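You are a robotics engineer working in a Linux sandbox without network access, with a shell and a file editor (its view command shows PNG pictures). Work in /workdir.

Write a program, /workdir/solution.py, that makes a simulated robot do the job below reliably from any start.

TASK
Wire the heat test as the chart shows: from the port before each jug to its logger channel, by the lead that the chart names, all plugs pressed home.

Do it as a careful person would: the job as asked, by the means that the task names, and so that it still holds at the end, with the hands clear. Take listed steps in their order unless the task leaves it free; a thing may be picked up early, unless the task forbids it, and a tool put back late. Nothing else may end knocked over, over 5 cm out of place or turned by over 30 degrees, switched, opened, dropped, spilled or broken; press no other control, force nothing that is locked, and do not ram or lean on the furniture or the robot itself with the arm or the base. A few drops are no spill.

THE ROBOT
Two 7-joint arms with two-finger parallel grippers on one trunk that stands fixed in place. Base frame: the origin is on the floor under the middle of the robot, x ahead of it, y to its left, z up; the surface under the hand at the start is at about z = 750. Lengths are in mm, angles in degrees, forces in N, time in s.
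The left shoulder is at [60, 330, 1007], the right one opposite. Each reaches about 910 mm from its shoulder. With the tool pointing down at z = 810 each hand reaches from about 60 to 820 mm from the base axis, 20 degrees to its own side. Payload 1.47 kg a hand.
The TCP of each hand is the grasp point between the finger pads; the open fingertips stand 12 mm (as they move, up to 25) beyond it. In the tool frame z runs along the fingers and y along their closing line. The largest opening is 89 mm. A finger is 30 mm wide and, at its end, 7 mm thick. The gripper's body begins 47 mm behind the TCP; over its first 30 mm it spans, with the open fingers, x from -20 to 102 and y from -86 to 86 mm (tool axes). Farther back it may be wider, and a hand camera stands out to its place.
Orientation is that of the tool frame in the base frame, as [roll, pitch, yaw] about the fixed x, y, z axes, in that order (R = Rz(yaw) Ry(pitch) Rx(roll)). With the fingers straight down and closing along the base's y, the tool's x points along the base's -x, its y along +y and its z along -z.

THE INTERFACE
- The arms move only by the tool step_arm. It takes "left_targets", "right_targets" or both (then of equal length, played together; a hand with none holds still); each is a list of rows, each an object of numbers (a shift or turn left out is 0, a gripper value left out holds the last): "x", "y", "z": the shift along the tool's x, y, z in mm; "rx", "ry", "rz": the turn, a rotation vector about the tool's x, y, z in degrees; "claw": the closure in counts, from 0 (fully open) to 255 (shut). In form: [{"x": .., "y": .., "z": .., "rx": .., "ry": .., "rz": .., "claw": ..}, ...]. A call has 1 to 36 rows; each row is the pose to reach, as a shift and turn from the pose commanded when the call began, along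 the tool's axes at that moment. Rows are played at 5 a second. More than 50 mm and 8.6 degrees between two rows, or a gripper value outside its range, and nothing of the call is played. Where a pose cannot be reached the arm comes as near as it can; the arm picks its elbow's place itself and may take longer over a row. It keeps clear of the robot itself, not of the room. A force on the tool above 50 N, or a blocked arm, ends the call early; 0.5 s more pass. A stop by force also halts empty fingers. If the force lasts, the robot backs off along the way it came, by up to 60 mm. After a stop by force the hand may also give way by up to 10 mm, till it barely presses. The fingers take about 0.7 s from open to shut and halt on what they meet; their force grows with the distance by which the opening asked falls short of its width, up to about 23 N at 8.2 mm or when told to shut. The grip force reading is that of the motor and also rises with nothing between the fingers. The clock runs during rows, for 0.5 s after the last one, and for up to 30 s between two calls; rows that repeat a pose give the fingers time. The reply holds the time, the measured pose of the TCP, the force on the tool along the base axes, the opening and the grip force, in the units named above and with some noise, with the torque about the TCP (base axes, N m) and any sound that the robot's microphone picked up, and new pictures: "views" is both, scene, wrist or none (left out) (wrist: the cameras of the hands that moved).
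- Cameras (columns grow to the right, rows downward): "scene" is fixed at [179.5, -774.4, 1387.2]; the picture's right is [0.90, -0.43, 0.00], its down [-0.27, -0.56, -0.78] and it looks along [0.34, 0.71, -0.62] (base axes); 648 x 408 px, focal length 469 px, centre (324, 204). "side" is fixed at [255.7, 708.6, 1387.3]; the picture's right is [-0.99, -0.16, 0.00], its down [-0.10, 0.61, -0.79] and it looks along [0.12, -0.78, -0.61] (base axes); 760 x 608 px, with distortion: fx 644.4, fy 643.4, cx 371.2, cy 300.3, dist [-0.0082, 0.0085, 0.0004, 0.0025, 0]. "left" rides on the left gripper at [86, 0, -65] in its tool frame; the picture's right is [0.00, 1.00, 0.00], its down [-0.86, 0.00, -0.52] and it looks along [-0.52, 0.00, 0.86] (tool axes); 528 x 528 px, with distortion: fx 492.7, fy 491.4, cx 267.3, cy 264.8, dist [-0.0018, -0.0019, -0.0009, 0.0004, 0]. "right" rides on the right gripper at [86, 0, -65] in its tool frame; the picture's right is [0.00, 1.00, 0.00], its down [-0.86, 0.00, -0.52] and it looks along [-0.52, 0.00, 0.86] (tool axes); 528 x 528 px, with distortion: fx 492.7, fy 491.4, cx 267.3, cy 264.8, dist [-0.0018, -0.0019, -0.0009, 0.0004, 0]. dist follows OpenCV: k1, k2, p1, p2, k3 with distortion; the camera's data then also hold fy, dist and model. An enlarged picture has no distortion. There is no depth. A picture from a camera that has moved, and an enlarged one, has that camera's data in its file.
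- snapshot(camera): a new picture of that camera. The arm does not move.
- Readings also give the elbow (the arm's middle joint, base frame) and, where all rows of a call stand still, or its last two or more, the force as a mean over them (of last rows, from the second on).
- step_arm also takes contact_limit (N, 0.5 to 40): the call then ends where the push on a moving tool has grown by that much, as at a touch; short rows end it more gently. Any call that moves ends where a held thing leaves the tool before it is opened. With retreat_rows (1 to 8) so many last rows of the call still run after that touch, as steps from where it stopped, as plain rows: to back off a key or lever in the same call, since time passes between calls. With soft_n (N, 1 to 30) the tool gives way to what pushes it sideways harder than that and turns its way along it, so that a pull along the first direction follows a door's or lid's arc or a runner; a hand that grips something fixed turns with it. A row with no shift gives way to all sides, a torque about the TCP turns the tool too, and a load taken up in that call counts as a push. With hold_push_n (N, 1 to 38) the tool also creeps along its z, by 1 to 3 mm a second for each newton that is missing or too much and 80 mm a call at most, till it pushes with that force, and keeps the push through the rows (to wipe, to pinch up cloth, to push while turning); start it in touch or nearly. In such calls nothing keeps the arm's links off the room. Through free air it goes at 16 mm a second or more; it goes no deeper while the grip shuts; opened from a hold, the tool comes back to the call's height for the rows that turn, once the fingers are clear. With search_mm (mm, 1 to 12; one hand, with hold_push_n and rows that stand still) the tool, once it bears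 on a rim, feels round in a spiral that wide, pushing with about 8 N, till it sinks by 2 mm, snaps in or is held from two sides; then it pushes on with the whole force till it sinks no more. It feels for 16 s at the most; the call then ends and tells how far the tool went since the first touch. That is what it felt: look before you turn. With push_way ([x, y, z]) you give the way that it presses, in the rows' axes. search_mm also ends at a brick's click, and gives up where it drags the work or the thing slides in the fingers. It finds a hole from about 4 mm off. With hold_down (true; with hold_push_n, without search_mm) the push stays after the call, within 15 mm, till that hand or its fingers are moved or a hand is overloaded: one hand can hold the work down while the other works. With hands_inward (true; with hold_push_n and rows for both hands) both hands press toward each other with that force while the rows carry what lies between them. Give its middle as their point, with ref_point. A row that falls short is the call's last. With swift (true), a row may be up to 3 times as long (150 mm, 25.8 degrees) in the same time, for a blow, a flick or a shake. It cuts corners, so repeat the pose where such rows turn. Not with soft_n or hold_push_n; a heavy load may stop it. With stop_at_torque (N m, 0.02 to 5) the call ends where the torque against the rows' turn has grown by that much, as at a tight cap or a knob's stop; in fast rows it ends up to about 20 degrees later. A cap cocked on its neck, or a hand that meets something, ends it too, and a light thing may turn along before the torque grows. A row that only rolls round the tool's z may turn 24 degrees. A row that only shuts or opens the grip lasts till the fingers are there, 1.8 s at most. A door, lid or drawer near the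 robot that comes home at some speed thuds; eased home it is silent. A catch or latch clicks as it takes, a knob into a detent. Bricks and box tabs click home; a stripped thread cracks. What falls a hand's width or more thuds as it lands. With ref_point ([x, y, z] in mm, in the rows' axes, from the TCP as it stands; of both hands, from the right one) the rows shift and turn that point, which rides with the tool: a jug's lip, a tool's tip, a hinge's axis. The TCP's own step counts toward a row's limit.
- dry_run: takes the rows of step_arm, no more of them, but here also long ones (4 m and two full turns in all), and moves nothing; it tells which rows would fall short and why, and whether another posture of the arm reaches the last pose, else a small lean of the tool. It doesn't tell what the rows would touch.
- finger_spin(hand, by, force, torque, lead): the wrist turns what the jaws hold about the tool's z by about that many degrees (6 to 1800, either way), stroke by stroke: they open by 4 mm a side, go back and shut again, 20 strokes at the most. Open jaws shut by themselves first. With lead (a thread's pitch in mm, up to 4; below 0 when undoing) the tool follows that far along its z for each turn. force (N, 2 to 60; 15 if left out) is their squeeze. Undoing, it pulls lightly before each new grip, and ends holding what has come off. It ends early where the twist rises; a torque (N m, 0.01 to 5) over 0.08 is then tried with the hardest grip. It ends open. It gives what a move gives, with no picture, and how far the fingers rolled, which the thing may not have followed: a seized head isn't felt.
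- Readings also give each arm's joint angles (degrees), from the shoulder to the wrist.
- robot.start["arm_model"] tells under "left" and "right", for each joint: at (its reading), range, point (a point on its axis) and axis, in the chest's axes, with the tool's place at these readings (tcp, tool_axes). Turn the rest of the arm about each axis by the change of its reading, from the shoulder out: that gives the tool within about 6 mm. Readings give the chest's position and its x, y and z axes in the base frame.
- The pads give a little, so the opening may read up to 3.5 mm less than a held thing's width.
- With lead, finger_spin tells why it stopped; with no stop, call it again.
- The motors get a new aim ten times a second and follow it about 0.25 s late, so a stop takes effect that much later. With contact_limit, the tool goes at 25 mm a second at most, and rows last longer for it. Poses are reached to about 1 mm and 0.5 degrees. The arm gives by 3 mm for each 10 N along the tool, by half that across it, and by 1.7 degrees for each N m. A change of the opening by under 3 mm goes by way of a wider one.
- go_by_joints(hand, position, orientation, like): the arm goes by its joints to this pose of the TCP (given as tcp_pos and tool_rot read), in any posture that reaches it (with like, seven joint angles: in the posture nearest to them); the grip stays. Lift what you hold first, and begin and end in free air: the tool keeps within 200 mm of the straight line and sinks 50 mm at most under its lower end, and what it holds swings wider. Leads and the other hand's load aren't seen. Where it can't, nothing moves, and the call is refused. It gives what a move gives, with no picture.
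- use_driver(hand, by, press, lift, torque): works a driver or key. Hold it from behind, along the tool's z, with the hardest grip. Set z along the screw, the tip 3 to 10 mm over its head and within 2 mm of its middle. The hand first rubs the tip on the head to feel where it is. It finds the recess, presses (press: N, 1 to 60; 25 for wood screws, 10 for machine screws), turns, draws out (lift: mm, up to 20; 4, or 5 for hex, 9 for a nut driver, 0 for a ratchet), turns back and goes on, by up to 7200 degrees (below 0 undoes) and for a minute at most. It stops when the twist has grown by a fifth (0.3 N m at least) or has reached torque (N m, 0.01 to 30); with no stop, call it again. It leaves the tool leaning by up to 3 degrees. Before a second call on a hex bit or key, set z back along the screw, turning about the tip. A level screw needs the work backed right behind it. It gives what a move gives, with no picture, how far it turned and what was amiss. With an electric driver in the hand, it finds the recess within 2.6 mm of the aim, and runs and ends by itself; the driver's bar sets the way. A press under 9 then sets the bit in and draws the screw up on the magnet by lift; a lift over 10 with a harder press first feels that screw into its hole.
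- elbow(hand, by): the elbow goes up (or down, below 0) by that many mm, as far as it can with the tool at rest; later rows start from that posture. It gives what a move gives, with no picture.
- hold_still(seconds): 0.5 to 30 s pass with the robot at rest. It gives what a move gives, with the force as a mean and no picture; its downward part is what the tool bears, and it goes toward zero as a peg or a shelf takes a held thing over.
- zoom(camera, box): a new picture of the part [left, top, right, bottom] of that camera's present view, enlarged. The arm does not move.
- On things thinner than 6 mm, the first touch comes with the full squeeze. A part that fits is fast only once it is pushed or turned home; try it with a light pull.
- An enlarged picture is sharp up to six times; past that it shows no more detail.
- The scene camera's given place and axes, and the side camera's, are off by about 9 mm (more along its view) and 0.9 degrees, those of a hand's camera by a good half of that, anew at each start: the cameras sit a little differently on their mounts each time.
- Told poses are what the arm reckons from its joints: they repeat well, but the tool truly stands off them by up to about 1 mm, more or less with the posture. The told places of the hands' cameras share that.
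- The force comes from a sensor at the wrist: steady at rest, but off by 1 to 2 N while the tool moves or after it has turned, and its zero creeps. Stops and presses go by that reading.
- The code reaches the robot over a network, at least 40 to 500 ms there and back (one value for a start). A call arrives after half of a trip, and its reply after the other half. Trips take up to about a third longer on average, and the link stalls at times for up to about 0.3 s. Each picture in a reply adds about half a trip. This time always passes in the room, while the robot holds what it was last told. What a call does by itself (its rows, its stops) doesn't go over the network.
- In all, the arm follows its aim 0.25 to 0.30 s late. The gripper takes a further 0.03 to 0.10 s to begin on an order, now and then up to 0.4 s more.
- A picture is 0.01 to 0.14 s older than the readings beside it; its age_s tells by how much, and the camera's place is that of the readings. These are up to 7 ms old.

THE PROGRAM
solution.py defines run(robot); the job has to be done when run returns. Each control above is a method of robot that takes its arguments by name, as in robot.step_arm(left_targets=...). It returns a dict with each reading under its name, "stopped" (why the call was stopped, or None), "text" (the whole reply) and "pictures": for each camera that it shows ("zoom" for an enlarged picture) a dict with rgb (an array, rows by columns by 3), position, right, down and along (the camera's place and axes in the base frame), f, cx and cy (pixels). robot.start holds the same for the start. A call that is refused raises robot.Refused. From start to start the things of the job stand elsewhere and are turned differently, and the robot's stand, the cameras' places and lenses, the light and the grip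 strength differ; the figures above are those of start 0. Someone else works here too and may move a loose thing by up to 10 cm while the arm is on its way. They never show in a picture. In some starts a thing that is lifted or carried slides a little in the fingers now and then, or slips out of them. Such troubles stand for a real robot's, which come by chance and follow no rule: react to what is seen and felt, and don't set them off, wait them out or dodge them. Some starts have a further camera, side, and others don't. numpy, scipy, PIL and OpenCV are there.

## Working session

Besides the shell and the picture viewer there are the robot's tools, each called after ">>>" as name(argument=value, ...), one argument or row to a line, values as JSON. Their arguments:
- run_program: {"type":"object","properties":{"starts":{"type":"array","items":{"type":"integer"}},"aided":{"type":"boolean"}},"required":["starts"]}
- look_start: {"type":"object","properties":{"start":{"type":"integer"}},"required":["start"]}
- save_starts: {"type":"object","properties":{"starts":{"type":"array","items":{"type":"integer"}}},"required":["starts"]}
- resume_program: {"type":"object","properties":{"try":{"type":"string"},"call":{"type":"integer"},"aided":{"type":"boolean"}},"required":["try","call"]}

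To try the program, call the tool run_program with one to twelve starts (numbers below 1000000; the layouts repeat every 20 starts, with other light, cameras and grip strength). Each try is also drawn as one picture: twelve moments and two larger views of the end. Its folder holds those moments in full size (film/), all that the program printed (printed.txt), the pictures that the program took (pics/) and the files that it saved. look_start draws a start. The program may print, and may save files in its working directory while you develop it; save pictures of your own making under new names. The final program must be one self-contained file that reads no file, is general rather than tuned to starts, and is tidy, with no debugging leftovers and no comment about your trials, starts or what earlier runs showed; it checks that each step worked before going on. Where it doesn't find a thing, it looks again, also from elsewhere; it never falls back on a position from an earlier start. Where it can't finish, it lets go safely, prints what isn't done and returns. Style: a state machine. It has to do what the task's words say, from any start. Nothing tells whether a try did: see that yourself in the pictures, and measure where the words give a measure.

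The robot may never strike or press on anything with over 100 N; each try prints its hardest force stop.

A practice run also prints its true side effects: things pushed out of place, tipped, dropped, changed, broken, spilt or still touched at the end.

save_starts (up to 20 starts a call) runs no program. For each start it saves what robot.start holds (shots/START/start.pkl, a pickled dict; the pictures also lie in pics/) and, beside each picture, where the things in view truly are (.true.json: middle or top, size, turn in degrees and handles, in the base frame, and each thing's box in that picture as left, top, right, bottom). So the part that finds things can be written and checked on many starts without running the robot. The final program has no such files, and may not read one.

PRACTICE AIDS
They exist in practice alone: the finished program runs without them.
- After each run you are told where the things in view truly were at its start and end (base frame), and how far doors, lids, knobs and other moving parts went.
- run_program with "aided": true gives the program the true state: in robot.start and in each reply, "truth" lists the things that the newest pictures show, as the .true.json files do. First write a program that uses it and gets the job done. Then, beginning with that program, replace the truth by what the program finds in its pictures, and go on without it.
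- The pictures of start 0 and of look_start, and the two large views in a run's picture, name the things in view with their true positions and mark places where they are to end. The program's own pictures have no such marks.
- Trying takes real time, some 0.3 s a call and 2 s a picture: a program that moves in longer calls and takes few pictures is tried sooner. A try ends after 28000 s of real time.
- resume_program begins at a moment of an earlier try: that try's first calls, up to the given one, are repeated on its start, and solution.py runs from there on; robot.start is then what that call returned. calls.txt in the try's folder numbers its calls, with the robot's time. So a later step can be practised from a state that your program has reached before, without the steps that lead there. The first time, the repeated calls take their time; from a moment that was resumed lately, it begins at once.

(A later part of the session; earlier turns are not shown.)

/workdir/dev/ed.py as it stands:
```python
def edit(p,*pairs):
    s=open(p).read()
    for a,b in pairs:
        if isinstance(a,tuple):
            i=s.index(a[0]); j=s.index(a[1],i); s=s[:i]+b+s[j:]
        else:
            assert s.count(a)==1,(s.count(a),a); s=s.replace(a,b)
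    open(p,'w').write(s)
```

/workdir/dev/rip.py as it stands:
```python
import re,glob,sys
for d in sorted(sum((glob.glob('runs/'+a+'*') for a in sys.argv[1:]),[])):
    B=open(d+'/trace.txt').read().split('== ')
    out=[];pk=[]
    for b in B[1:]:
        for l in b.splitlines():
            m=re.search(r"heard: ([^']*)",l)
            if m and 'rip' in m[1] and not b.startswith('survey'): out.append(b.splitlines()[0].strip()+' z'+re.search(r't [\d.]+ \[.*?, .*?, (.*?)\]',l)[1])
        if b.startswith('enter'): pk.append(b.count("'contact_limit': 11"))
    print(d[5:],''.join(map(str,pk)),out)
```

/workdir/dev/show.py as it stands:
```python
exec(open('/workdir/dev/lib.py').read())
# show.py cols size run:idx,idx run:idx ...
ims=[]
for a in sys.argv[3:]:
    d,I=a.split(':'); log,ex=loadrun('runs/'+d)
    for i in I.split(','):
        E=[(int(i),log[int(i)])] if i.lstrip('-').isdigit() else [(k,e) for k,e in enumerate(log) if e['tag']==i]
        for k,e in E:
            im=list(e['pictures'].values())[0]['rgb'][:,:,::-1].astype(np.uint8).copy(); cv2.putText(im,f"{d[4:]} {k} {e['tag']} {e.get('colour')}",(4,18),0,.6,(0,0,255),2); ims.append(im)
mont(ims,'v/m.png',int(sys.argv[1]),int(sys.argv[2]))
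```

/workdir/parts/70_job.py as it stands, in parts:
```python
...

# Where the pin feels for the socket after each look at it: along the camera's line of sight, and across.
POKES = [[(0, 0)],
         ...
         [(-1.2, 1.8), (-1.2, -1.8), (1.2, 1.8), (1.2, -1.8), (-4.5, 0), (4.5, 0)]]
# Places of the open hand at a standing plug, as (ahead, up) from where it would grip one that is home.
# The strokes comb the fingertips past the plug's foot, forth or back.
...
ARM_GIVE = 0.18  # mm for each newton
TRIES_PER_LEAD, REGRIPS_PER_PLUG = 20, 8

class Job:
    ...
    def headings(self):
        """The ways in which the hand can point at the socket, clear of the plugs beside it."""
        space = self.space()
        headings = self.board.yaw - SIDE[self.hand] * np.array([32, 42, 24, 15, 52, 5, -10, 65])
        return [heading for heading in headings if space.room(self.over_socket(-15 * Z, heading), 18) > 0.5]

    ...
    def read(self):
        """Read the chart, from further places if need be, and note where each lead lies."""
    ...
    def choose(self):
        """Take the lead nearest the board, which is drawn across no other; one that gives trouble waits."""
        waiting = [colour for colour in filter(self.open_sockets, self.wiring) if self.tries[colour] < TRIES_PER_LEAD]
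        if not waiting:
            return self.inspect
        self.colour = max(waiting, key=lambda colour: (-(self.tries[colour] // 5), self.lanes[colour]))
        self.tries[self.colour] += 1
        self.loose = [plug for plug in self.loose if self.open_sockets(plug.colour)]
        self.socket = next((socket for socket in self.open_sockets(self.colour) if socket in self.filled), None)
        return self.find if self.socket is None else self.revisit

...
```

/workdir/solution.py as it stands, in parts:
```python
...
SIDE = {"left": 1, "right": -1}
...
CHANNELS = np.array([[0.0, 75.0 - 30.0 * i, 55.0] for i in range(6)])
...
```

View /workdir/v/m.png

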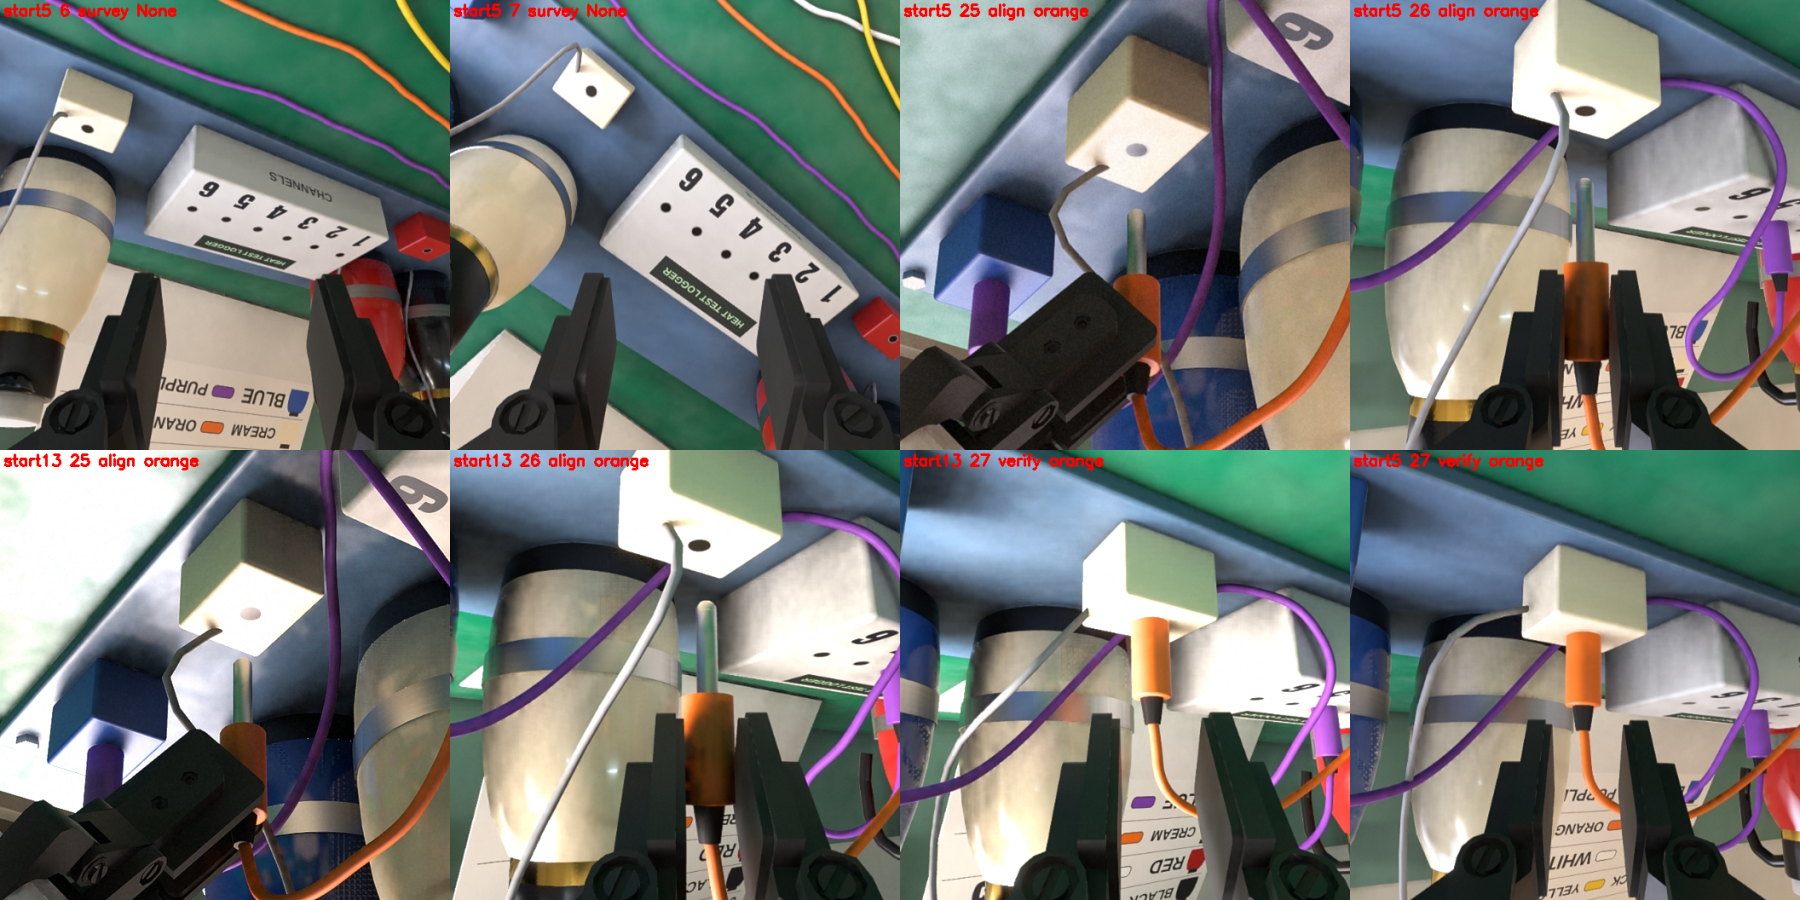

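```bash
cd /workdir && cat > /tmp/e.py <<'E'
exec(open('dev/ed.py').read())
edit('parts/70_job.py',
(('''# Where the pin feels''','''# Places of the open hand'''),'''# Where the pin feels for the socket after each look at it, as (ahead, across). Under load the wrist
# gives and the pin skids ahead, so it is set down a little short.
POKES = [[(-1.2, 0)],
         [(-1.2, 0), (-3.6, 0), (1.2, 0)],
         [(-2.4, 1.8), (-2.4, -1.8), (0, 1.8), (0, -1.8), (-6, 0), (3.6, 0)]]
'''),
('''        headings = self.board.yaw - SIDE[self.hand] * np.array([32, 42, 24, 15, 52, 5, -10, 65])
''','''        inward = [32, 42, 24, 15, 52, 5, -10, 65]
        if self.socket >= len(CHANNELS) and self.hand == "right":
            inward.insert(0, -22)  # a jug's probe wire enters its port on the right of the socket
        headings = self.board.yaw - SIDE[self.hand] * np.array(inward)
'''))
E
python /tmp/e.py; cat parts/*.py dev/tap.py > solution.py && python -c "import solution"
```

```text
(no output)
```

>>> run_program(
  starts=[5,3,17],
  aided=true,
)

```text
start 5: the program ran to its end; ended at 590 s after 377 calls; force stops 0; side effects: none; picture: runs/019_start5/film.png
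truly, at the start (base frame, mm): yellow lead middle [322.0, 109.0, 753.0]; yellow plug middle [381.0, 387.0, 757.0], turned -11.0 degrees; yellow plug middle [259.0, -169.0, 757.0], turned 172.0 degrees; white lead middle [285.0, -11.0, 753.0]; white plug middle [271.0, 272.0, 757.0], turned 3.0 degrees; white plug middle [291.0, -293.0, 757.0], turned 175.0 degrees; orange lead middle [336.0, 7.0, 753.0]; orange plug middle [324.0, 289.0, 757.0], turned 5.0 degrees; orange plug middle [331.0, -278.0, 757.0], turned 180.0 degrees; purple lead middle [384.0, -15.0, 753.0]; purple plug middle [375.0, 270.0, 757.0], turned 2.0 degrees; purple plug middle [388.0, -300.0, 757.0], turned -179.0 degrees; wiring chart middle [821.0, 76.0, 926.0], turned -97.0 degrees
truly, at the end (base frame, mm): yellow lead middle [460.0, 115.0, 831.0]; yellow plug middle [439.0, 255.0, 793.0], turned -23.0 degrees; yellow plug middle [467.0, 25.0, 809.0], turned 167.0 degrees; white lead middle [442.0, 9.0, 827.0]; white plug middle [439.0, 145.0, 793.0], turned -22.0 degrees; white plug middle [467.0, -65.0, 809.0], turned 167.0 degrees; orange lead middle [490.0, -31.0, 848.0]; orange plug middle [467.0, 55.0, 809.0], turned 19.0 degrees; orange plug middle [439.0, -185.0, 793.0], turned 149.0 degrees; purple lead middle [461.0, -149.0, 822.0]; purple plug middle [467.0, -35.0, 809.0], turned -9.0 degrees; purple plug middle [439.0, -295.0, 793.0], turned -157.0 degrees; brass guide bush middle [540.0, 660.0, 763.0], turned -90.0 degrees; grey spacer middle [520.0, 790.0, 772.0], turned -90.0 degrees; brass guide bush middle [600.0, 660.0, 763.0], turned -90.0 degrees; grey spacer middle [595.0, 790.0, 772.0], turned -90.0 degrees
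survey read choose 
purple OK; purple OK; orange OK; orange OK; yellow OK; yellow OK; white OK; white OK inspect finish | t 590.0 calls 377 pics 60 {'rip': 4, 'snap': 8} 0.0/1.09 -0.0/1.12 -0.2/1.16 0.2/1.15 0.1/1.19 0.3/1.11 0.1/0.77 -0.1/0.86

start 3: the program ran to its end; ended at 518 s after 385 calls; force stops 0; side effects: none; picture: runs/019_start3/film.png
truly, at the start (base frame, mm): yellow lead middle [348.0, -87.0, 753.0]; yellow plug middle [352.0, 198.0, 757.0], turned -1.0 degrees; yellow plug middle [338.0, -372.0, 757.0], turned 178.0 degrees; white lead middle [389.0, -149.0, 753.0]; white plug middle [391.0, 136.0, 757.0], turned 0.0 degrees; white plug middle [383.0, -434.0, 757.0], turned 179.0 degrees; orange lead middle [434.0, -103.0, 753.0]; orange plug middle [438.0, 182.0, 757.0], turned -1.0 degrees; orange plug middle [426.0, -388.0, 757.0], turned 178.0 degrees; purple lead middle [470.0, -173.0, 753.0]; purple plug middle [472.0, 112.0, 757.0], turned 0.0 degrees; purple plug middle [463.0, -458.0, 757.0], turned 179.0 degrees; wiring chart middle [887.0, -9.0, 926.0], turned -82.0 degrees
truly, at the end (base frame, mm): yellow lead middle [537.0, 14.0, 825.0]; yellow plug middle [539.0, 155.0, 793.0], turned -23.0 degrees; yellow plug middle [567.0, -75.0, 809.0], turned -175.0 degrees; white lead middle [535.0, -90.0, 821.0]; white plug middle [539.0, 45.0, 793.0], turned -23.0 degrees; white plug middle [567.0, -165.0, 809.0], turned -174.0 degrees; orange lead middle [587.0, -156.0, 856.0]; orange plug middle [567.0, -45.0, 809.0], turned 6.0 degrees; orange plug middle [539.0, -285.0, 793.0], turned 152.0 degrees; purple lead middle [607.0, -245.0, 821.0]; purple plug middle [567.0, -135.0, 809.0], turned 13.0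 degrees; purple plug middle [539.0, -395.0, 793.0], turned 150.0 degrees; brass guide bush middle [640.0, 560.0, 763.0], turned -90.0 degrees
survey read choose 
purple OK; purple OK; orange OK; orange OK; white OK; white OK; yellow OK; yellow OK inspect finish | t 517.6 calls 385 pics 60 {'rip': 1, 'snap': 8} -0.9/1.06 0.6/1.09 -0.1/1.20 0.3/1.15 -0.6/1.01 -0.2/0.91 0.7/1.18 -0.7/1.15

start 17: the program ran to its end; ended at 607 s after 401 calls; force stops 0; side effects: none; picture: runs/019_start17/film.png
truly, at the start (base frame, mm): yellow lead middle [254.0, -48.0, 753.0]; yellow plug middle [241.0, 237.0, 757.0], turned 3.0 degrees; yellow plug middle [262.0, -332.0, 757.0], turned -178.0 degrees; white lead middle [288.0, -165.0, 753.0]; white plug middle [289.0, 120.0, 757.0], turned 0.0 degrees; white plug middle [283.0, -450.0, 757.0], turned 179.0 degrees; orange lead middle [339.0, -1.0, 753.0]; orange plug middle [344.0, 284.0, 757.0], turned -1.0 degrees; orange plug middle [329.0, -286.0, 757.0], turned 178.0 degrees; purple lead middle [353.0, -162.0, 753.0]; purple plug middle [372.0, 122.0, 757.0], turned -4.0 degrees; purple plug middle [329.0, -446.0, 757.0], turned 175.0 degrees; wiring chart middle [781.0, -130.0, 926.0], turned -92.0 degrees
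truly, at the end (base frame, mm): yellow lead middle [439.0, 17.0, 825.0]; yellow plug middle [439.0, 155.0, 793.0], turned -24.0 degrees; yellow plug middle [467.0, -75.0, 809.0], turned -176.0 degrees; white lead middle [445.0, -90.0, 826.0]; white plug middle [439.0, 45.0, 793.0], turned -24.0 degrees; white plug middle [467.0, -165.0, 809.0], turned 167.0 degrees; orange lead middle [434.0, -146.0, 820.0]; orange plug middle [467.0, -45.0, 809.0], turned -6.0 degrees; orange plug middle [439.0, -285.0, 793.0], turned -158.0 degrees; purple lead middle [506.0, -250.0, 819.0]; purple plug middle [467.0, -135.0, 809.0], turned -25.0 degrees; purple plug middle [439.0, -395.0, 793.0], turned 148.0 degrees; grey spacer middle [520.0, 690.0, 772.0], turned -90.0 degrees; brass guide bush middle [540.0, 560.0, 763.0], turned -90.0 degrees; grey spacer middle [595.0, 690.0, 772.0], turned -90.0 degrees; brass guide bush middle [600.0, 560.0, 763.0], turned -90.0 degrees
survey read choose 
purple OK; purple close_in plan aim pinch lift lay_down choose 
purple OK; orange OK; orange OK; white OK; white OK; yellow OK; yellow OK inspect finish | t 607.3 calls 401 pics 63 {'rip': 3, 'snap': 8} -0.8/1.09 -0.2/1.15 0.5/1.10 -0.2/1.16 -1.1/0.72 0.3/0.84 0.5/1.18 0.7/1.08
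```

```bash
cd /workdir && python dev/rip.py 019; for d in 018_start3 019_start3 019_start5 019_start17 017_start13; do echo $d; grep 'rip' runs/$d/trace.txt | grep heard | sed -E "s/\{.*\} (t [0-9.]+).*(heard[^']*)/\1 \2/" | cut -c1-100; done; python dev/show.py 4 450 019_start3:1,6,26,27,inspect 019_start5:26,27
```

```text
019_start17 11111111 ['press orange right 8 z833.0']
019_start3 11111111 []
019_start5 11111111 ['carry purple right 9 z874.8']
018_start3
2 go_by_joints left t 9.2 heard: rip']
4 step_arm left t 10.2 heard: rip']
197 step_arm right t 261.1 heard: rip']
019_start3
2 go_by_joints left t 9.5 heard: rip']
019_start5
1 go_by_joints right t 7.9 heard: rip']
2 go_by_joints left t 12.8 heard: rip, rip']
57 step_arm right t 88.4 heard: rip']
019_start17
2 go_by_joints left t 9.3 heard: rip, rip']
175 step_arm right t 266.0 heard: rip']
017_start13
1 go_by_joints right t 7.1 heard: rip']
2 go_by_joints left t 14.0 heard: rip, rip']
```

View /workdir/v/m.png

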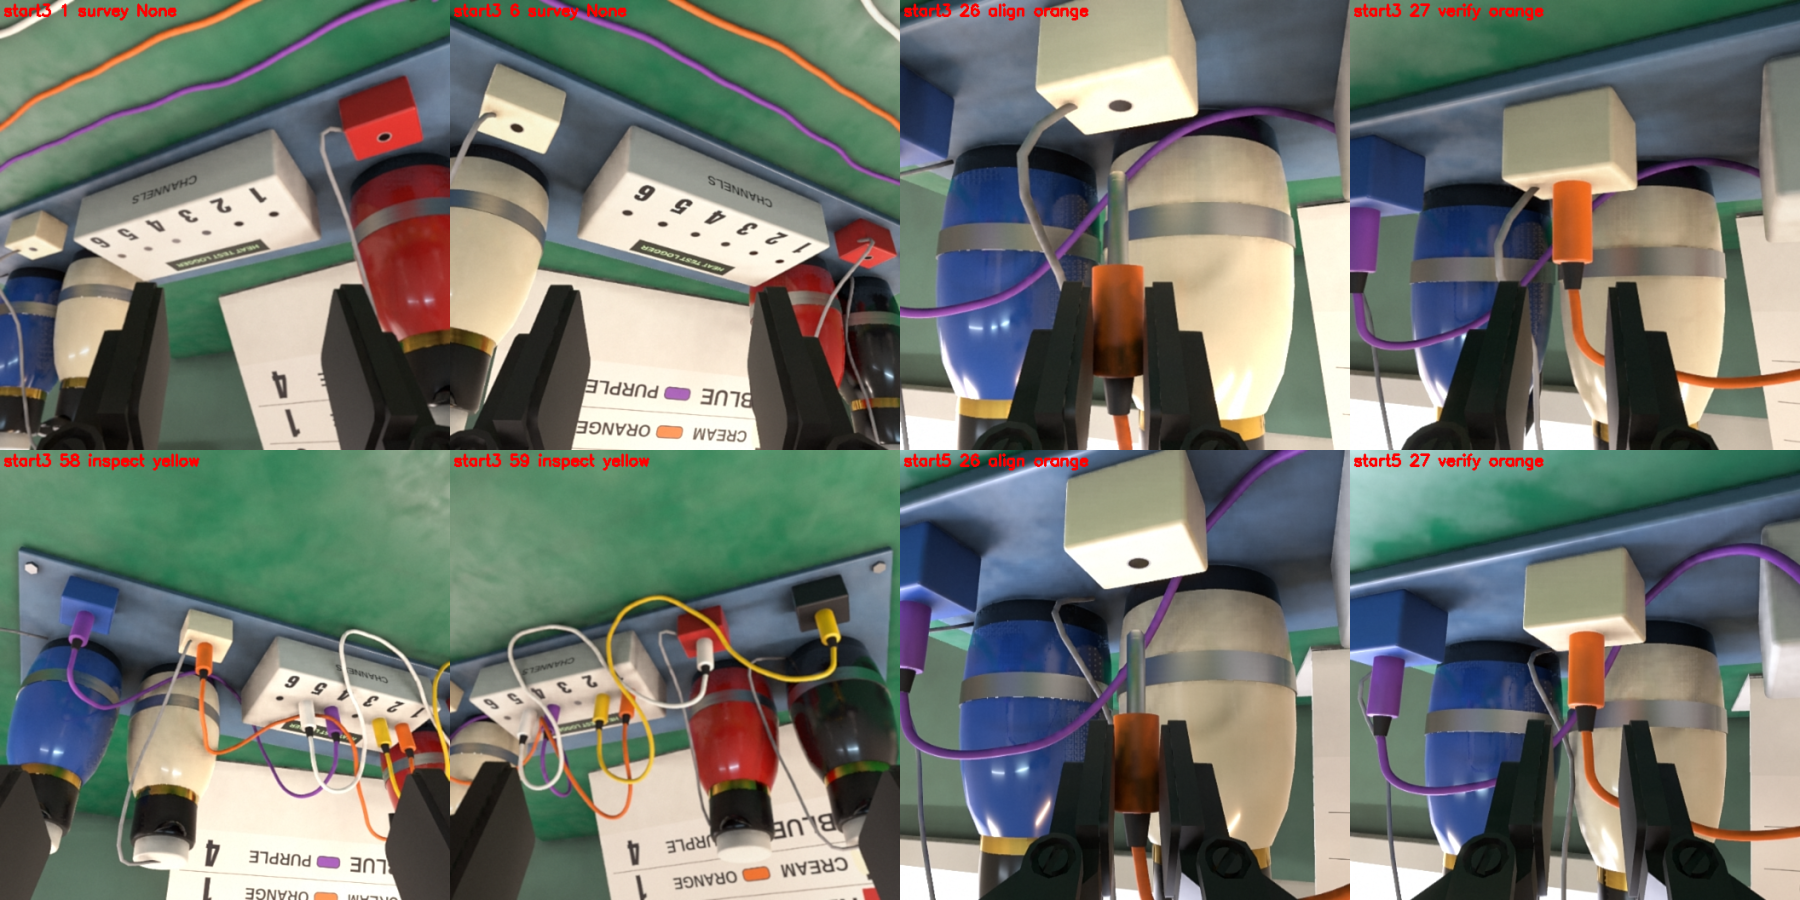

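```bash
cd /workdir && cat > /tmp/e.py <<'E'
exec(open('dev/ed.py').read())
edit('parts/70_job.py',
('inward.insert(0, -22) ','inward = [-22, -12] + inward '),
('self.tries[colour] // 5','self.tries[colour] // 9'),('REGRIPS_PER_PLUG = 20, 8','REGRIPS_PER_PLUG = 27, 8'))
E
python /tmp/e.py; cat parts/*.py dev/tap.py > solution.py && python -c "import solution"
```

```text
(no output)
```

>>> run_program(
  starts=[20,21,22,24,26,27,28,31,32,34,35,39],
  aided=true,
)

```text
start 20: the program ran to its end; ended at 575 s after 426 calls; force stops 0; side effects: none; picture: runs/020_start20/film.png
truly, at the start (base frame, mm): yellow lead middle [246.0, -57.0, 753.0]; yellow plug middle [233.0, 228.0, 757.0], turned 3.0 degrees; yellow plug middle [254.0, -342.0, 757.0], turned -178.0 degrees; white lead middle [291.0, -81.0, 753.0]; white plug middle [286.0, 204.0, 757.0], turned 1.0 degrees; white plug middle [292.0, -366.0, 757.0], turned -180.0 degrees; orange lead middle [332.0, -62.0, 753.0]; orange plug middle [330.0, 223.0, 757.0], turned 1.0 degrees; orange plug middle [330.0, -347.0, 757.0], turned 179.0 degrees; purple lead middle [375.0, 1.0, 753.0]; purple plug middle [371.0, 286.0, 757.0], turned 1.0 degrees; purple plug middle [374.0, -284.0, 757.0], turned 180.0 degrees
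truly, at the end (base frame, mm): yellow lead middle [436.0, 65.0, 825.0]; yellow plug middle [439.0, 205.0, 793.0], turned -23.0 degrees; yellow plug middle [467.0, -25.0, 809.0], turned -175.0 degrees; white lead middle [435.0, -39.0, 822.0]; white plug middle [439.0, 95.0, 793.0], turned -21.0 degrees; white plug middle [467.0, -115.0, 809.0], turned 169.0 degrees; orange lead middle [490.0, -107.0, 859.0]; orange plug middle [467.0, 5.0, 809.0], turned -20.0 degrees; orange plug middle [439.0, -235.0, 793.0], turned -178.0 degrees; purple lead middle [507.0, -196.0, 821.0]; purple plug middle [467.0, -85.0, 809.0], turned 13.0 degrees; purple plug middle [439.0, -345.0, 793.0], turned 135.0 degrees; brass guide bush middle [600.0, 610.0, 763.0], turned -90.0 degrees; black thumb nut middle [660.0, 615.0, 757.0], turned -90.0 degrees
survey read choose 
purple close_in plan aim pinch lift lay_down choose 
purple OK; purple OK; orange close_in plan aim pinch lift carry align back_off lay_down choose 
orange OK; orange OK; white OK; white OK; yellow OK; yellow OK inspect finish | t 575.4 calls 426 pics 66 {'rip': 3, 'snap': 8} -0.8/1.14 -0.2/1.20 0.2/1.19 -0.6/1.21 -0.7/0.81 -0.4/1.06 0.5/1.19 -0.1/1.20

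start 21: the program ran to its end; ended at 562 s after 422 calls; force stops 0; side effects: none; picture: runs/020_start21/film.png
truly, at the start (base frame, mm): yellow lead middle [405.0, 148.0, 753.0]; yellow plug middle [407.0, 432.0, 757.0], turned 178.0 degrees; yellow plug middle [416.0, -136.0, 758.0], turned -5.0 degrees; white lead middle [438.0, -6.0, 754.0]; white plug middle [515.0, 263.0, 757.0], turned 157.0 degrees; white plug middle [429.0, -286.0, 757.0], turned 1.0 degrees; orange lead middle [489.0, 116.0, 753.0]; orange plug middle [497.0, 401.0, 757.0], turned -2.0 degrees; orange plug middle [476.0, -169.0, 757.0], turned 177.0 degrees; purple lead middle [523.0, -11.0, 753.0]; purple plug middle [533.0, 274.0, 757.0], turned 177.0 degrees; purple plug middle [513.0, -295.0, 757.0], turned -2.0 degrees
truly, at the end (base frame, mm): yellow lead middle [577.0, 160.0, 812.0]; yellow plug middle [589.0, 305.0, 793.0], turned -40.0 degrees; yellow plug middle [617.0, 75.0, 809.0], turned -174.0 degrees; white lead middle [557.0, 60.0, 802.0]; white plug middle [589.0, 195.0, 793.0], turned -40.0 degrees; white plug middle [617.0, -15.0, 809.0], turned -150.0 degrees; orange lead middle [568.0, 18.0, 804.0]; orange plug middle [617.0, 105.0, 809.0], turned -5.0 degrees; orange plug middle [589.0, -135.0, 793.0], turned 158.0 degrees; purple lead middle [657.0, -101.0, 818.0]; purple plug middle [617.0, 15.0, 809.0], turned -40.0 degrees; purple plug middle [589.0, -245.0, 793.0], turned 168.0 degrees; brass guide bush middle [690.0, 710.0, 763.0], turned -90.0 degrees
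survey read choose 
purple OK; purple close_in plan aim pinch lift lay_down choose 
purple OK; orange OK; orange OK; white close_in plan aim pinch lift lay_down choose 
white OK; white OK; yellow OK; yellow OK inspect finish | t 562.0 calls 422 pics 66 {'rip': 3, 'snap': 8} -1.1/1.09 -0.4/1.15 -0.0/1.16 -0.5/1.03 -0.8/0.62 0.1/0.90 0.4/1.12 0.1/1.15

start 22: the program ran to its end; ended at 600 s after 423 calls; force stops 0; side effects: none; picture: runs/020_start22/film.png
truly, at the start (base frame, mm): yellow lead middle [295.0, -57.0, 753.0]; yellow plug middle [298.0, 228.0, 757.0], turned -1.0 degrees; yellow plug middle [287.0, -342.0, 757.0], turned 178.0 degrees; white lead middle [340.0, -34.0, 753.0]; white plug middle [338.0, 251.0, 757.0], turned 1.0 degrees; white plug middle [338.0, -319.0, 757.0], turned 179.0 degrees; orange lead middle [374.0, 84.0, 753.0]; orange plug middle [361.0, 368.0, 757.0], turned 3.0 degrees; orange plug middle [383.0, -201.0, 757.0], turned -178.0 degrees; purple lead middle [437.0, -73.0, 753.0]; purple plug middle [438.0, 212.0, 757.0], turned 0.0 degrees; purple plug middle [431.0, -357.0, 757.0], turned 179.0 degrees
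truly, at the end (base frame, mm): yellow lead middle [489.0, 117.0, 825.0]; yellow plug middle [489.0, 255.0, 793.0], turned -24.0 degrees; yellow plug middle [517.0, 25.0, 809.0], turned -175.0 degrees; white lead middle [494.0, 9.0, 825.0]; white plug middle [489.0, 145.0, 793.0], turned -24.0 degrees; white plug middle [517.0, -65.0, 809.0], turned 167.0 degrees; orange lead middle [531.0, -53.0, 849.0]; orange plug middle [517.0, 55.0, 809.0], turned 10.0 degrees; orange plug middle [489.0, -185.0, 793.0], turned 146.0 degrees; purple lead middle [549.0, -167.0, 824.0]; purple plug middle [517.0, -35.0, 809.0], turned -59.0 degrees; purple plug middle [489.0, -295.0, 793.0], turned 147.0 degrees; brass guide bush middle [650.0, 660.0, 763.0], turned -90.0 degrees
survey read choose 
purple close_in plan aim pinch lift lay_down choose 
purple OK; purple close_in plan aim pinch lift lay_down choose 
purple OK; orange OK; orange OK; white OK; white OK; yellow OK; yellow OK inspect finish | t 600.0 calls 423 pics 66 {'rip': 3, 'snap': 8} -1.1/0.99 -0.2/1.13 -0.9/1.14 -0.8/1.21 -0.3/0.80 0.4/0.87 -0.4/1.19 0.7/1.07

start 24: the program ran to its end; ended at 538 s after 383 calls; force stops 0; side effects: none; picture: runs/020_start24/film.png
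truly, at the start (base frame, mm): yellow lead middle [354.0, 74.0, 753.0]; yellow plug middle [339.0, 358.0, 757.0], turned 3.0 degrees; yellow plug middle [366.0, -211.0, 757.0], turned -178.0 degrees; white lead middle [384.0, -13.0, 753.0]; white plug middle [383.0, 272.0, 757.0], turned 0.0 degrees; white plug middle [381.0, -298.0, 757.0], turned 179.0 degrees; orange lead middle [434.0, -50.0, 753.0]; orange plug middle [435.0, 235.0, 757.0], turned 0.0 degrees; orange plug middle [428.0, -335.0, 757.0], turned 179.0 degrees; purple lead middle [462.0, 75.0, 753.0]; purple plug middle [436.0, 359.0, 757.0], turned 5.0 degrees; purple plug middle [482.0, -209.0, 757.0], turned -176.0 degrees
truly, at the end (base frame, mm): yellow lead middle [538.0, 116.0, 825.0]; yellow plug middle [539.0, 255.0, 793.0], turned -25.0 degrees; yellow plug middle [567.0, 25.0, 809.0], turned -175.0 degrees; white lead middle [543.0, 9.0, 825.0]; white plug middle [539.0, 145.0, 793.0], turned -24.0 degrees; white plug middle [567.0, -65.0, 809.0], turned 168.0 degrees; orange lead middle [587.0, -58.0, 853.0]; orange plug middle [567.0, 55.0, 809.0], turned 12.0 degrees; orange plug middle [539.0, -185.0, 793.0], turned 149.0 degrees; purple lead middle [607.0, -147.0, 820.0]; purple plug middle [567.0, -35.0, 809.0], turned -5.0 degrees; purple plug middle [539.0, -295.0, 793.0], turned 150.0 degrees; brass guide bush middle [640.0, 660.0, 763.0], turned -90.0 degrees; grey spacer middle [620.0, 790.0, 772.0], turned -90.0 degrees; brass guide bush middle [700.0, 660.0, 763.0], turned -90.0 degrees
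survey read choose 
purple OK; purple OK; orange OK; orange OK; white OK; white OK; yellow OK; yellow OK inspect finish | t 537.7 calls 383 pics 60 {'rip': 3, 'snap': 8} -0.1/1.03 -0.1/1.14 -0.1/1.17 -0.2/1.19 -0.2/0.93 0.4/1.01 -0.4/1.19 0.5/1.11

start 26: the program ran to its end; ended at 551 s after 400 calls; force stops 0; side effects: none; picture: runs/020_start26/film.png
truly, at the start (base frame, mm): yellow lead middle [280.0, -89.0, 753.0]; yellow plug middle [285.0, 196.0, 757.0], turned -1.0 degrees; yellow plug middle [270.0, -374.0, 757.0], turned 178.0 degrees; white lead middle [333.0, -92.0, 753.0]; white plug middle [321.0, 193.0, 757.0], turned 2.0 degrees; white plug middle [341.0, -377.0, 757.0], turned -179.0 degrees; orange lead middle [371.0, -5.0, 753.0]; orange plug middle [359.0, 279.0, 757.0], turned 2.0 degrees; orange plug middle [378.0, -290.0, 757.0], turned -179.0 degrees; purple lead middle [423.0, -109.0, 753.0]; purple plug middle [422.0, 176.0, 757.0], turned 0.0 degrees; purple plug middle [419.0, -394.0, 757.0], turned 179.0 degrees
truly, at the end (base frame, mm): yellow lead middle [487.0, 66.0, 826.0]; yellow plug middle [489.0, 205.0, 793.0], turned -22.0 degrees; yellow plug middle [517.0, -25.0, 809.0], turned -174.0 degrees; white lead middle [494.0, -42.0, 827.0]; white plug middle [489.0, 95.0, 793.0], turned -22.0 degrees; white plug middle [517.0, -115.0, 809.0], turned 167.0 degrees; orange lead middle [534.0, -106.0, 854.0]; orange plug middle [517.0, 5.0, 809.0], turned 13.0 degrees; orange plug middle [489.0, -235.0, 793.0], turned 151.0 degrees; purple lead middle [556.0, -204.0, 818.0]; purple plug middle [517.0, -85.0, 809.0], turned -39.0 degrees; purple plug middle [489.0, -345.0, 793.0], turned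 150.0 degrees; brass guide bush middle [590.0, 610.0, 763.0], turned -90.0 degrees
survey read choose 
purple OK; purple close_in plan aim pinch lift lay_down choose 
purple OK; orange OK; orange OK; white OK; white OK; yellow OK; yellow OK inspect finish | t 550.9 calls 400 pics 63 {'rip': 3, 'snap': 8} -0.1/1.04 -0.2/1.23 -0.0/1.12 -0.3/1.23 -0.3/0.85 0.1/0.93 -0.1/1.22 0.3/1.08

start 27: the program ran to its end; ended at 676 s after 473 calls; force stops 0; side effects: none; picture: runs/020_start27/film.png
truly, at the start (base frame, mm): yellow lead middle [310.0, 211.0, 753.0]; yellow plug middle [347.0, 493.0, 757.0], turned -9.0 degrees; yellow plug middle [259.0, -70.0, 757.0], turned 172.0 degrees; white lead middle [311.0, 53.0, 754.0]; white plug middle [290.0, 333.0, 757.0], turned 15.0 degrees; white plug middle [297.0, -231.0, 757.0], turned -180.0 degrees; orange lead middle [332.0, 88.0, 753.0]; orange plug middle [302.0, 367.0, 758.0], turned -150.0 degrees; orange plug middle [332.0, -197.0, 757.0], turned 0.0 degrees; purple lead middle [378.0, 111.0, 753.0]; purple plug middle [373.0, 396.0, 757.0], turned 1.0 degrees; purple plug middle [377.0, -174.0, 757.0], turned 180.0 degrees; wiring chart middle [798.0, 179.0, 926.0], turned -98.0 degrees
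truly, at the end (base frame, mm): yellow lead middle [415.0, 210.0, 806.0]; yellow plug middle [439.0, 355.0, 793.0], turned -23.0 degrees; yellow plug middle [467.0, 125.0, 809.0], turned -156.0 degrees; white lead middle [442.0, 110.0, 826.0]; white plug middle [439.0, 245.0, 793.0], turned -22.0 degrees; white plug middle [467.0, 35.0, 809.0], turned -176.0 degrees; orange lead middle [483.0, 69.0, 845.0]; orange plug middle [467.0, 155.0, 809.0], turned 0.0 degrees; orange plug middle [439.0, -85.0, 793.0], turned 171.0 degrees; purple lead middle [508.0, -45.0, 820.0]; purple plug middle [467.0, 65.0, 809.0], turned -6.0 degrees; purple plug middle [439.0, -195.0, 793.0], turned 168.0 degrees; brass guide bush middle [540.0, 760.0, 763.0], turned -90.0 degrees; brass guide bush middle [600.0, 760.0, 763.0], turned -90.0 degrees; grey spacer middle [520.0, 890.0, 772.0], turned -90.0 degrees; black thumb nut middle [660.0, 765.0, 757.0], turned -90.0 degrees
survey read choose 
purple close_in plan aim pinch drag back_off choose 
purple OK; purple OK; orange OK; orange close_in plan aim pinch lift lay_down choose 
orange close_in plan aim pinch lift lay_down choose 
orange OK; yellow OK; yellow OK; white OK; white close_in plan aim pinch lift carry align enter press release verify regrip release verify regrip press release verify withdraw choose inspect finish | t 675.8 calls 473 pics 71 {'rip': 4, 'snap': 8} -0.3/1.07 0.0/1.08 -0.2/1.16 0.1/1.16 0.1/1.00 -0.3/1.13 -0.5/0.73 2.4/0.98 2.7/0.98 0.1/0.96

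start 28: the program ran to its end; ended at 507 s after 379 calls; force stops 0; side effects: none; picture: runs/020_start28/film.png
truly, at the start (base frame, mm): yellow lead middle [249.0, 58.0, 753.0]; yellow plug middle [236.0, 342.0, 757.0], turned 4.0 degrees; yellow plug middle [262.0, -227.0, 758.0], turned -10.0 degrees; white lead middle [258.0, -46.0, 754.0]; white plug middle [271.0, 238.0, 757.0], turned -2.0 degrees; white plug middle [240.0, -330.0, 757.0], turned 176.0 degrees; orange lead middle [323.0, 53.0, 753.0]; orange plug middle [307.0, 338.0, 757.0], turned 3.0 degrees; orange plug middle [334.0, -231.0, 757.0], turned -178.0 degrees; purple lead middle [374.0, -37.0, 753.0]; purple plug middle [357.0, 247.0, 757.0], turned 3.0 degrees; purple plug middle [386.0, -322.0, 757.0], turned -178.0 degrees
truly, at the end (base frame, mm): yellow lead middle [446.0, 77.0, 836.0]; yellow plug middle [439.0, 255.0, 793.0], turned -24.0 degrees; yellow plug middle [467.0, 25.0, 809.0], turned -175.0 degrees; white lead middle [408.0, 16.0, 806.0]; white plug middle [439.0, 145.0, 793.0], turned -24.0 degrees; white plug middle [467.0, -65.0, 809.0], turned 167.0 degrees; orange lead middle [487.0, -30.0, 851.0]; orange plug middle [467.0, 55.0, 809.0], turned 11.0 degrees; orange plug middle [439.0, -185.0, 793.0], turned 150.0 degrees; purple lead middle [459.0, -148.0, 820.0]; purple plug middle [467.0, -35.0, 809.0], turned -8.0 degrees; purple plug middle [439.0, -295.0, 793.0], turned -158.0 degrees; brass guide bush middle [540.0, 660.0, 763.0], turned -90.0 degrees; grey spacer middle [520.0, 790.0, 772.0], turned -90.0 degrees; brass guide bush middle [600.0, 660.0, 763.0], turned -90.0 degrees; grey spacer middle [595.0, 790.0, 772.0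], turned -90.0 degrees
survey read choose 
purple OK; purple OK; orange OK; orange OK; white OK; white OK; yellow OK; yellow OK inspect finish | t 507.3 calls 379 pics 60 {'rip': 3, 'snap': 8} 0.3/1.07 -0.5/1.20 0.1/1.13 -0.9/1.19 -0.2/0.80 -0.2/0.90 -0.0/1.19 0.2/1.13

start 31: the program ran to its end; ended at 658 s after 400 calls; force stops 0; side effects: none; picture: runs/020_start31/film.png
truly, at the start (base frame, mm): yellow lead middle [430.0, 53.0, 753.0]; yellow plug middle [440.0, 337.0, 757.0], turned 179.0 degrees; yellow plug middle [427.0, -232.0, 757.0], turned 7.0 degrees; white lead middle [413.0, -54.0, 753.0]; white plug middle [427.0, 228.0, 757.0], turned 0.0 degrees; white plug middle [387.0, -336.0, 757.0], turned 175.0 degrees; orange lead middle [468.0, -37.0, 753.0]; orange plug middle [470.0, 248.0, 757.0], turned 0.0 degrees; orange plug middle [461.0, -322.0, 757.0], turned 179.0 degrees; purple lead middle [524.0, -9.0, 753.0]; purple plug middle [527.0, 276.0, 757.0], turned -1.0 degrees; purple plug middle [516.0, -294.0, 757.0], turned 178.0 degrees
truly, at the end (base frame, mm): yellow lead middle [616.0, 136.0, 824.0]; yellow plug middle [589.0, 255.0, 793.0], turned -42.0 degrees; yellow plug middle [617.0, 25.0, 809.0], turned -156.0 degrees; white lead middle [607.0, 12.0, 844.0]; white plug middle [589.0, 145.0, 793.0], turned -129.0 degrees; white plug middle [617.0, -65.0, 809.0], turned -31.0 degrees; orange lead middle [633.0, -60.0, 862.0]; orange plug middle [617.0, 55.0, 809.0], turned -4.0 degrees; orange plug middle [589.0, -185.0, 793.0], turned 151.0 degrees; purple lead middle [657.0, -147.0, 820.0]; purple plug middle [617.0, -35.0, 809.0], turned -4.0 degrees; purple plug middle [589.0, -295.0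, 793.0], turned 151.0 degrees; brass guide bush middle [690.0, 660.0, 763.0], turned -90.0 degrees; grey spacer middle [670.0, 790.0, 772.0], turned -90.0 degrees
survey read choose 
purple OK; purple OK; orange OK; orange OK; yellow OK; yellow OK; white close_in plan aim pinch lift carry align enter press release verify regrip press release verify withdraw choose 
white OK inspect finish | t 657.6 calls 400 pics 61 {'rip': 3, 'snap': 8} -0.9/1.06 -0.2/1.21 -1.0/1.16 -1.1/1.24 -1.4/1.20 0.0/1.03 2.3/0.82 -0.8/0.94 0.1/0.72

start 32: the program ran to its end; ended at 3672 s after 2024 calls; force stops 6, the hardest at 74 N; side effects: none; picture: runs/020_start32/film.png
truly, at the start (base frame, mm): yellow lead middle [323.0, 199.0, 753.0]; yellow plug middle [313.0, 483.0, 757.0], turned -179.0 degrees; yellow plug middle [326.0, -85.0, 758.0], turned -15.0 degrees; white lead middle [332.0, 55.0, 753.0]; white plug middle [333.0, 338.0, 757.0], turned 0.0 degrees; white plug middle [326.0, -229.0, 757.0], turned 177.0 degrees; orange lead middle [405.0, 173.0, 754.0]; orange plug middle [435.0, 456.0, 757.0], turned -8.0 degrees; orange plug middle [371.0, -110.0, 757.0], turned 174.0 degrees; purple lead middle [398.0, 113.0, 753.0]; purple plug middle [378.0, 396.0, 757.0], turned 3.0 degrees; purple plug middle [418.0, -171.0, 757.0], turned -176.0 degrees
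truly, at the end (base frame, mm): yellow lead middle [475.0, 183.0, 812.0]; yellow plug middle [489.0, 355.0, 793.0], turned -19.0 degrees; yellow plug middle [517.0, 125.0, 814.0], turned 125.0 degrees; white lead middle [463.0, 81.0, 801.0]; white plug middle [489.0, 245.0, 794.0], turned -28.0 degrees; white plug middle [444.0, 48.0, 758.0], turned -175.0 degrees; orange lead middle [424.0, 76.0, 793.0]; orange plug middle [517.0, 155.0, 809.0], turned 21.0 degrees; orange plug middle [494.0, 0.0, 818.0], turned -123.0 degrees; purple lead middle [490.0, 2.0, 820.0]; purple plug middle [517.0, 65.0, 809.0], turned -25.0 degrees; purple plug middle [489.0, -195.0, 793.0], turned 109.0 degrees; brass guide bush middle [590.0, 760.0, 763.0], turned -90.0 degrees; brass guide bush middle [650.0, 760.0, 763.0], turned -90.0 degrees
 choose 
yellow close_in plan choose 
purple close_in plan aim pinch drag back_off choose 
purple OK; white close_in plan aim choose 
white close_in choose 
white close_in plan choose 
white close_in plan aim pinch lift carry align back_off lay_down choose 
white close_in plan aim pinch lift lay_down choose 
white close_in plan aim choose 
white close_in plan aim choose 
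yellow close_in plan aim pinch drag back_off choose 
yellow close_in plan aim pinch drag back_off choose 
yellow close_in plan aim pinch drag back_off choose 
yellow close_in plan aim pinch lift carry align back_off lay_down choose 
yellow close_in plan aim pinch drag back_off choose 
yellow close_in plan aim choose 
yellow close_in plan aim pinch back_off choose 
yellow close_in plan aim pinch back_off choose 
yellow close_in plan aim pinch drag back_off choose 
white close_in choose 
white close_in choose 
white close_in choose 
white close_in plan aim pinch lift lay_down choose 
white close_in plan aim choose 
white close_in plan aim choose 
white close_in plan aim choose 
white close_in plan aim choose 
white close_in plan aim choose 
yellow close_in plan aim pinch drag back_off choose 
yellow close_in plan aim pinch lift carry align enter press release verify regrip press release verify regrip release verify regrip press release verify regrip release verify regrip press release verify regrip release verify regrip press release verify regrip press release verify withdraw choose inspect choose revisit verify regrip release verify withdraw choose revisit verify regrip press release verify withdraw choose 
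orange close_in choose 
orange close_in plan choose 
orange close_in choose 
orange close_in plan aim choose 
orange close_in choose 
orange close_in plan aim choose 
orange close_in choose 
orange close_in plan choose 
orange close_in plan aim pinch back_off choose 
orange close_in plan choose revisit verify regrip press release verify withdraw choose revisit verify regrip press release verify withdraw choose 
orange close_in plan choose 
orange close_in plan choose 
orange close_in plan choose revisit verify regrip press release verify withdraw choose inspect finish | t 3671.6 calls 2024 pics 329 {'rip': 4, 'snap': 6, 'thud': 3} -0.2/1.17 -0.7/1.20 -0.4/1.18 -0.5/0.91 0.4/1.24 10.9/0.42 10.0/0.41 -1.0/1.03 12.5/0.82 6.3/0.98 7.4/0.87 6.3/0.79 7.8/0.87 3.6/0.86 4.4/0.96 3.5/0.84 3.8/1.00 -5.9/0.60 -5.9/0.48 -0.5/1.16 0.1/1.21 -0.6/1.06 -0.3/0.97 -0.3/0.90 -1.1/1.03 -1.1/1.19 -1.8/1.06

start 34: the program ran to its end; ended at 629 s after 425 calls; force stops 0; side effects: none; picture: runs/020_start34/film.png
truly, at the start (base frame, mm): yellow lead middle [392.0, 63.0, 753.0]; yellow plug middle [389.0, 348.0, 757.0], turned 1.0 degrees; yellow plug middle [391.0, -222.0, 757.0], turned 180.0 degrees; white lead middle [436.0, -59.0, 753.0]; white plug middle [429.0, 226.0, 757.0], turned 2.0 degrees; white plug middle [439.0, -344.0, 757.0], turned -180.0 degrees; orange lead middle [474.0, 40.0, 753.0]; orange plug middle [477.0, 325.0, 757.0], turned 0.0 degrees; orange plug middle [467.0, -245.0, 757.0], turned 178.0 degrees; purple lead middle [537.0, -70.0, 753.0]; purple plug middle [536.0, 215.0, 757.0], turned 0.0 degrees; purple plug middle [533.0, -355.0, 757.0], turned 179.0 degrees
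truly, at the end (base frame, mm): yellow lead middle [587.0, 115.0, 826.0]; yellow plug middle [589.0, 255.0, 793.0], turned -24.0 degrees; yellow plug middle [617.0, 25.0, 809.0], turned -176.0 degrees; white lead middle [593.0, 6.0, 829.0]; white plug middle [589.0, 145.0, 793.0], turned -24.0 degrees; white plug middle [617.0, -65.0, 809.0], turned 167.0 degrees; orange lead middle [633.0, -58.0, 856.0]; orange plug middle [617.0, 55.0, 809.0], turned -3.0 degrees; orange plug middle [589.0, -185.0, 793.0], turned 148.0 degrees; purple lead middle [652.0, -161.0, 825.0]; purple plug middle [617.0, -35.0, 809.0], turned -41.0 degrees; purple plug middle [589.0, -295.0, 793.0], turned 149.0 degrees; brass guide bush middle [690.0, 660.0, 763.0], turned -90.0 degrees; grey spacer middle [670.0, 790.0, 772.0], turned -90.0 degrees
survey read choose 
purple close_in plan aim pinch lift lay_down choose 
purple OK; purple close_in plan aim pinch lift lay_down choose 
purple OK; orange OK; orange OK; white OK; white OK; yellow OK; yellow OK inspect finish | t 628.9 calls 425 pics 66 {'rip': 3, 'snap': 8} -0.3/1.08 -0.1/1.14 0.2/1.16 -0.5/1.16 0.2/1.09 0.1/0.88 0.4/1.20 0.7/1.11

start 35: the program ran to its end; ended at 563 s after 380 calls; force stops 0; side effects: none; picture: runs/020_start35/film.png
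truly, at the start (base frame, mm): yellow lead middle [287.0, 77.0, 753.0]; yellow plug middle [291.0, 362.0, 757.0], turned -1.0 degrees; yellow plug middle [278.0, -208.0, 757.0], turned 178.0 degrees; white lead middle [325.0, 91.0, 753.0]; white plug middle [331.0, 376.0, 757.0], turned -1.0 degrees; white plug middle [315.0, -194.0, 757.0], turned 178.0 degrees; orange lead middle [427.0, 179.0, 753.0]; orange plug middle [425.0, 453.0, 757.0], turned -169.0 degrees; orange plug middle [391.0, -93.0, 758.0], turned -31.0 degrees; purple lead middle [434.0, 32.0, 756.0]; purple plug middle [395.0, 286.0, 757.0], turned 35.0 degrees; purple plug middle [416.0, -246.0, 757.0], turned 179.0 degrees; wiring chart middle [805.0, 53.0, 926.0], turned -89.0 degrees; brass guide bush middle [590.0, 760.0, 763.0], turned -90.0 degrees
truly, at the end (base frame, mm): yellow lead middle [489.0, 216.0, 823.0]; yellow plug middle [489.0, 355.0, 793.0], turned -22.0 degrees; yellow plug middle [517.0, 125.0, 809.0], turned -174.0 degrees; white lead middle [483.0, 114.0, 819.0]; white plug middle [489.0, 245.0, 793.0], turned -23.0 degrees; white plug middle [517.0, 35.0, 809.0], turned -175.0 degrees; orange lead middle [525.0, 52.0, 833.0]; orange plug middle [517.0, 155.0, 809.0], turned -22.0 degrees; orange plug middle [489.0, -85.0, 793.0], turned 174.0 degrees; purple lead middle [556.0, -43.0, 824.0]; purple plug middle [517.0, 65.0, 809.0], turned -2.0 degrees; purple plug middle [489.0, -195.0, 793.0], turned 170.0 degrees; brass guide bush middle [590.0, 760.0, 763.0], turned -90.0 degrees; grey spacer middle [570.0, 890.0, 772.0], turned -90.0 degrees
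survey read choose 
orange OK; orange OK; purple OK; purple OK; white OK; white OK; yellow OK; yellow OK inspect finish | t 562.5 calls 380 pics 60 {'rip': 3, 'snap': 8} -0.2/1.16 -0.4/1.20 0.3/1.11 -0.3/1.17 -0.3/0.84 -0.2/0.96 0.7/1.22 -0.1/1.11

start 39: the program ran to its end; ended at 682 s after 435 calls; force stops 0; side effects: none; picture: runs/020_start39/film.png
truly, at the start (base frame, mm): yellow lead middle [371.0, 106.0, 753.0]; yellow plug middle [389.0, 390.0, 757.0], turned -3.0 degrees; yellow plug middle [347.0, -178.0, 757.0], turned 175.0 degrees; white lead middle [374.0, -31.0, 753.0]; white plug middle [341.0, 250.0, 757.0], turned -161.0 degrees; white plug middle [373.0, -316.0, 757.0], turned -1.0 degrees; orange lead middle [417.0, -5.0, 753.0]; orange plug middle [422.0, 280.0, 757.0], turned -1.0 degrees; orange plug middle [407.0, -290.0, 757.0], turned 178.0 degrees; purple lead middle [477.0, 32.0, 753.0]; purple plug middle [479.0, 317.0, 757.0], turned 0.0 degrees; purple plug middle [471.0, -253.0, 757.0], turned 179.0 degrees
truly, at the end (base frame, mm): yellow lead middle [516.0, 103.0, 802.0]; yellow plug middle [539.0, 255.0, 793.0], turned -24.0 degrees; yellow plug middle [567.0, 25.0, 809.0], turned -157.0 degrees; white lead middle [535.0, 7.0, 820.0]; white plug middle [539.0, 145.0, 793.0], turned 175.0 degrees; white plug middle [567.0, -65.0, 809.0], turned 25.0 degrees; orange lead middle [581.0, -56.0, 859.0]; orange plug middle [567.0, 55.0, 809.0], turned 12.0 degrees; orange plug middle [539.0, -185.0, 793.0], turned 149.0 degrees; purple lead middle [606.0, -154.0, 818.0]; purple plug middle [567.0, -35.0, 809.0], turned -41.0 degrees; purple plug middle [539.0, -295.0, 793.0], turned 151.0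 degrees; brass guide bush middle [640.0, 660.0, 763.0], turned -90.0 degrees; grey spacer middle [620.0, 790.0, 772.0], turned -90.0 degrees; brass guide bush middle [700.0, 660.0, 763.0], turned -90.0 degrees
survey read choose 
purple close_in plan aim pinch lift lay_down choose 
purple OK; purple close_in plan aim pinch lift lay_down choose 
purple OK; orange OK; orange OK; yellow OK; yellow OK; white OK; white close_in plan aim pinch lift carry align enter align enter press release verify withdraw choose inspect finish | t 682.4 calls 435 pics 68 {'rip': 3, 'snap': 8} -0.5/1.12 -0.3/1.22 -0.5/1.16 -0.1/1.23 0.7/1.07 0.4/1.17 -1.0/0.75 -0.1/1.07
```

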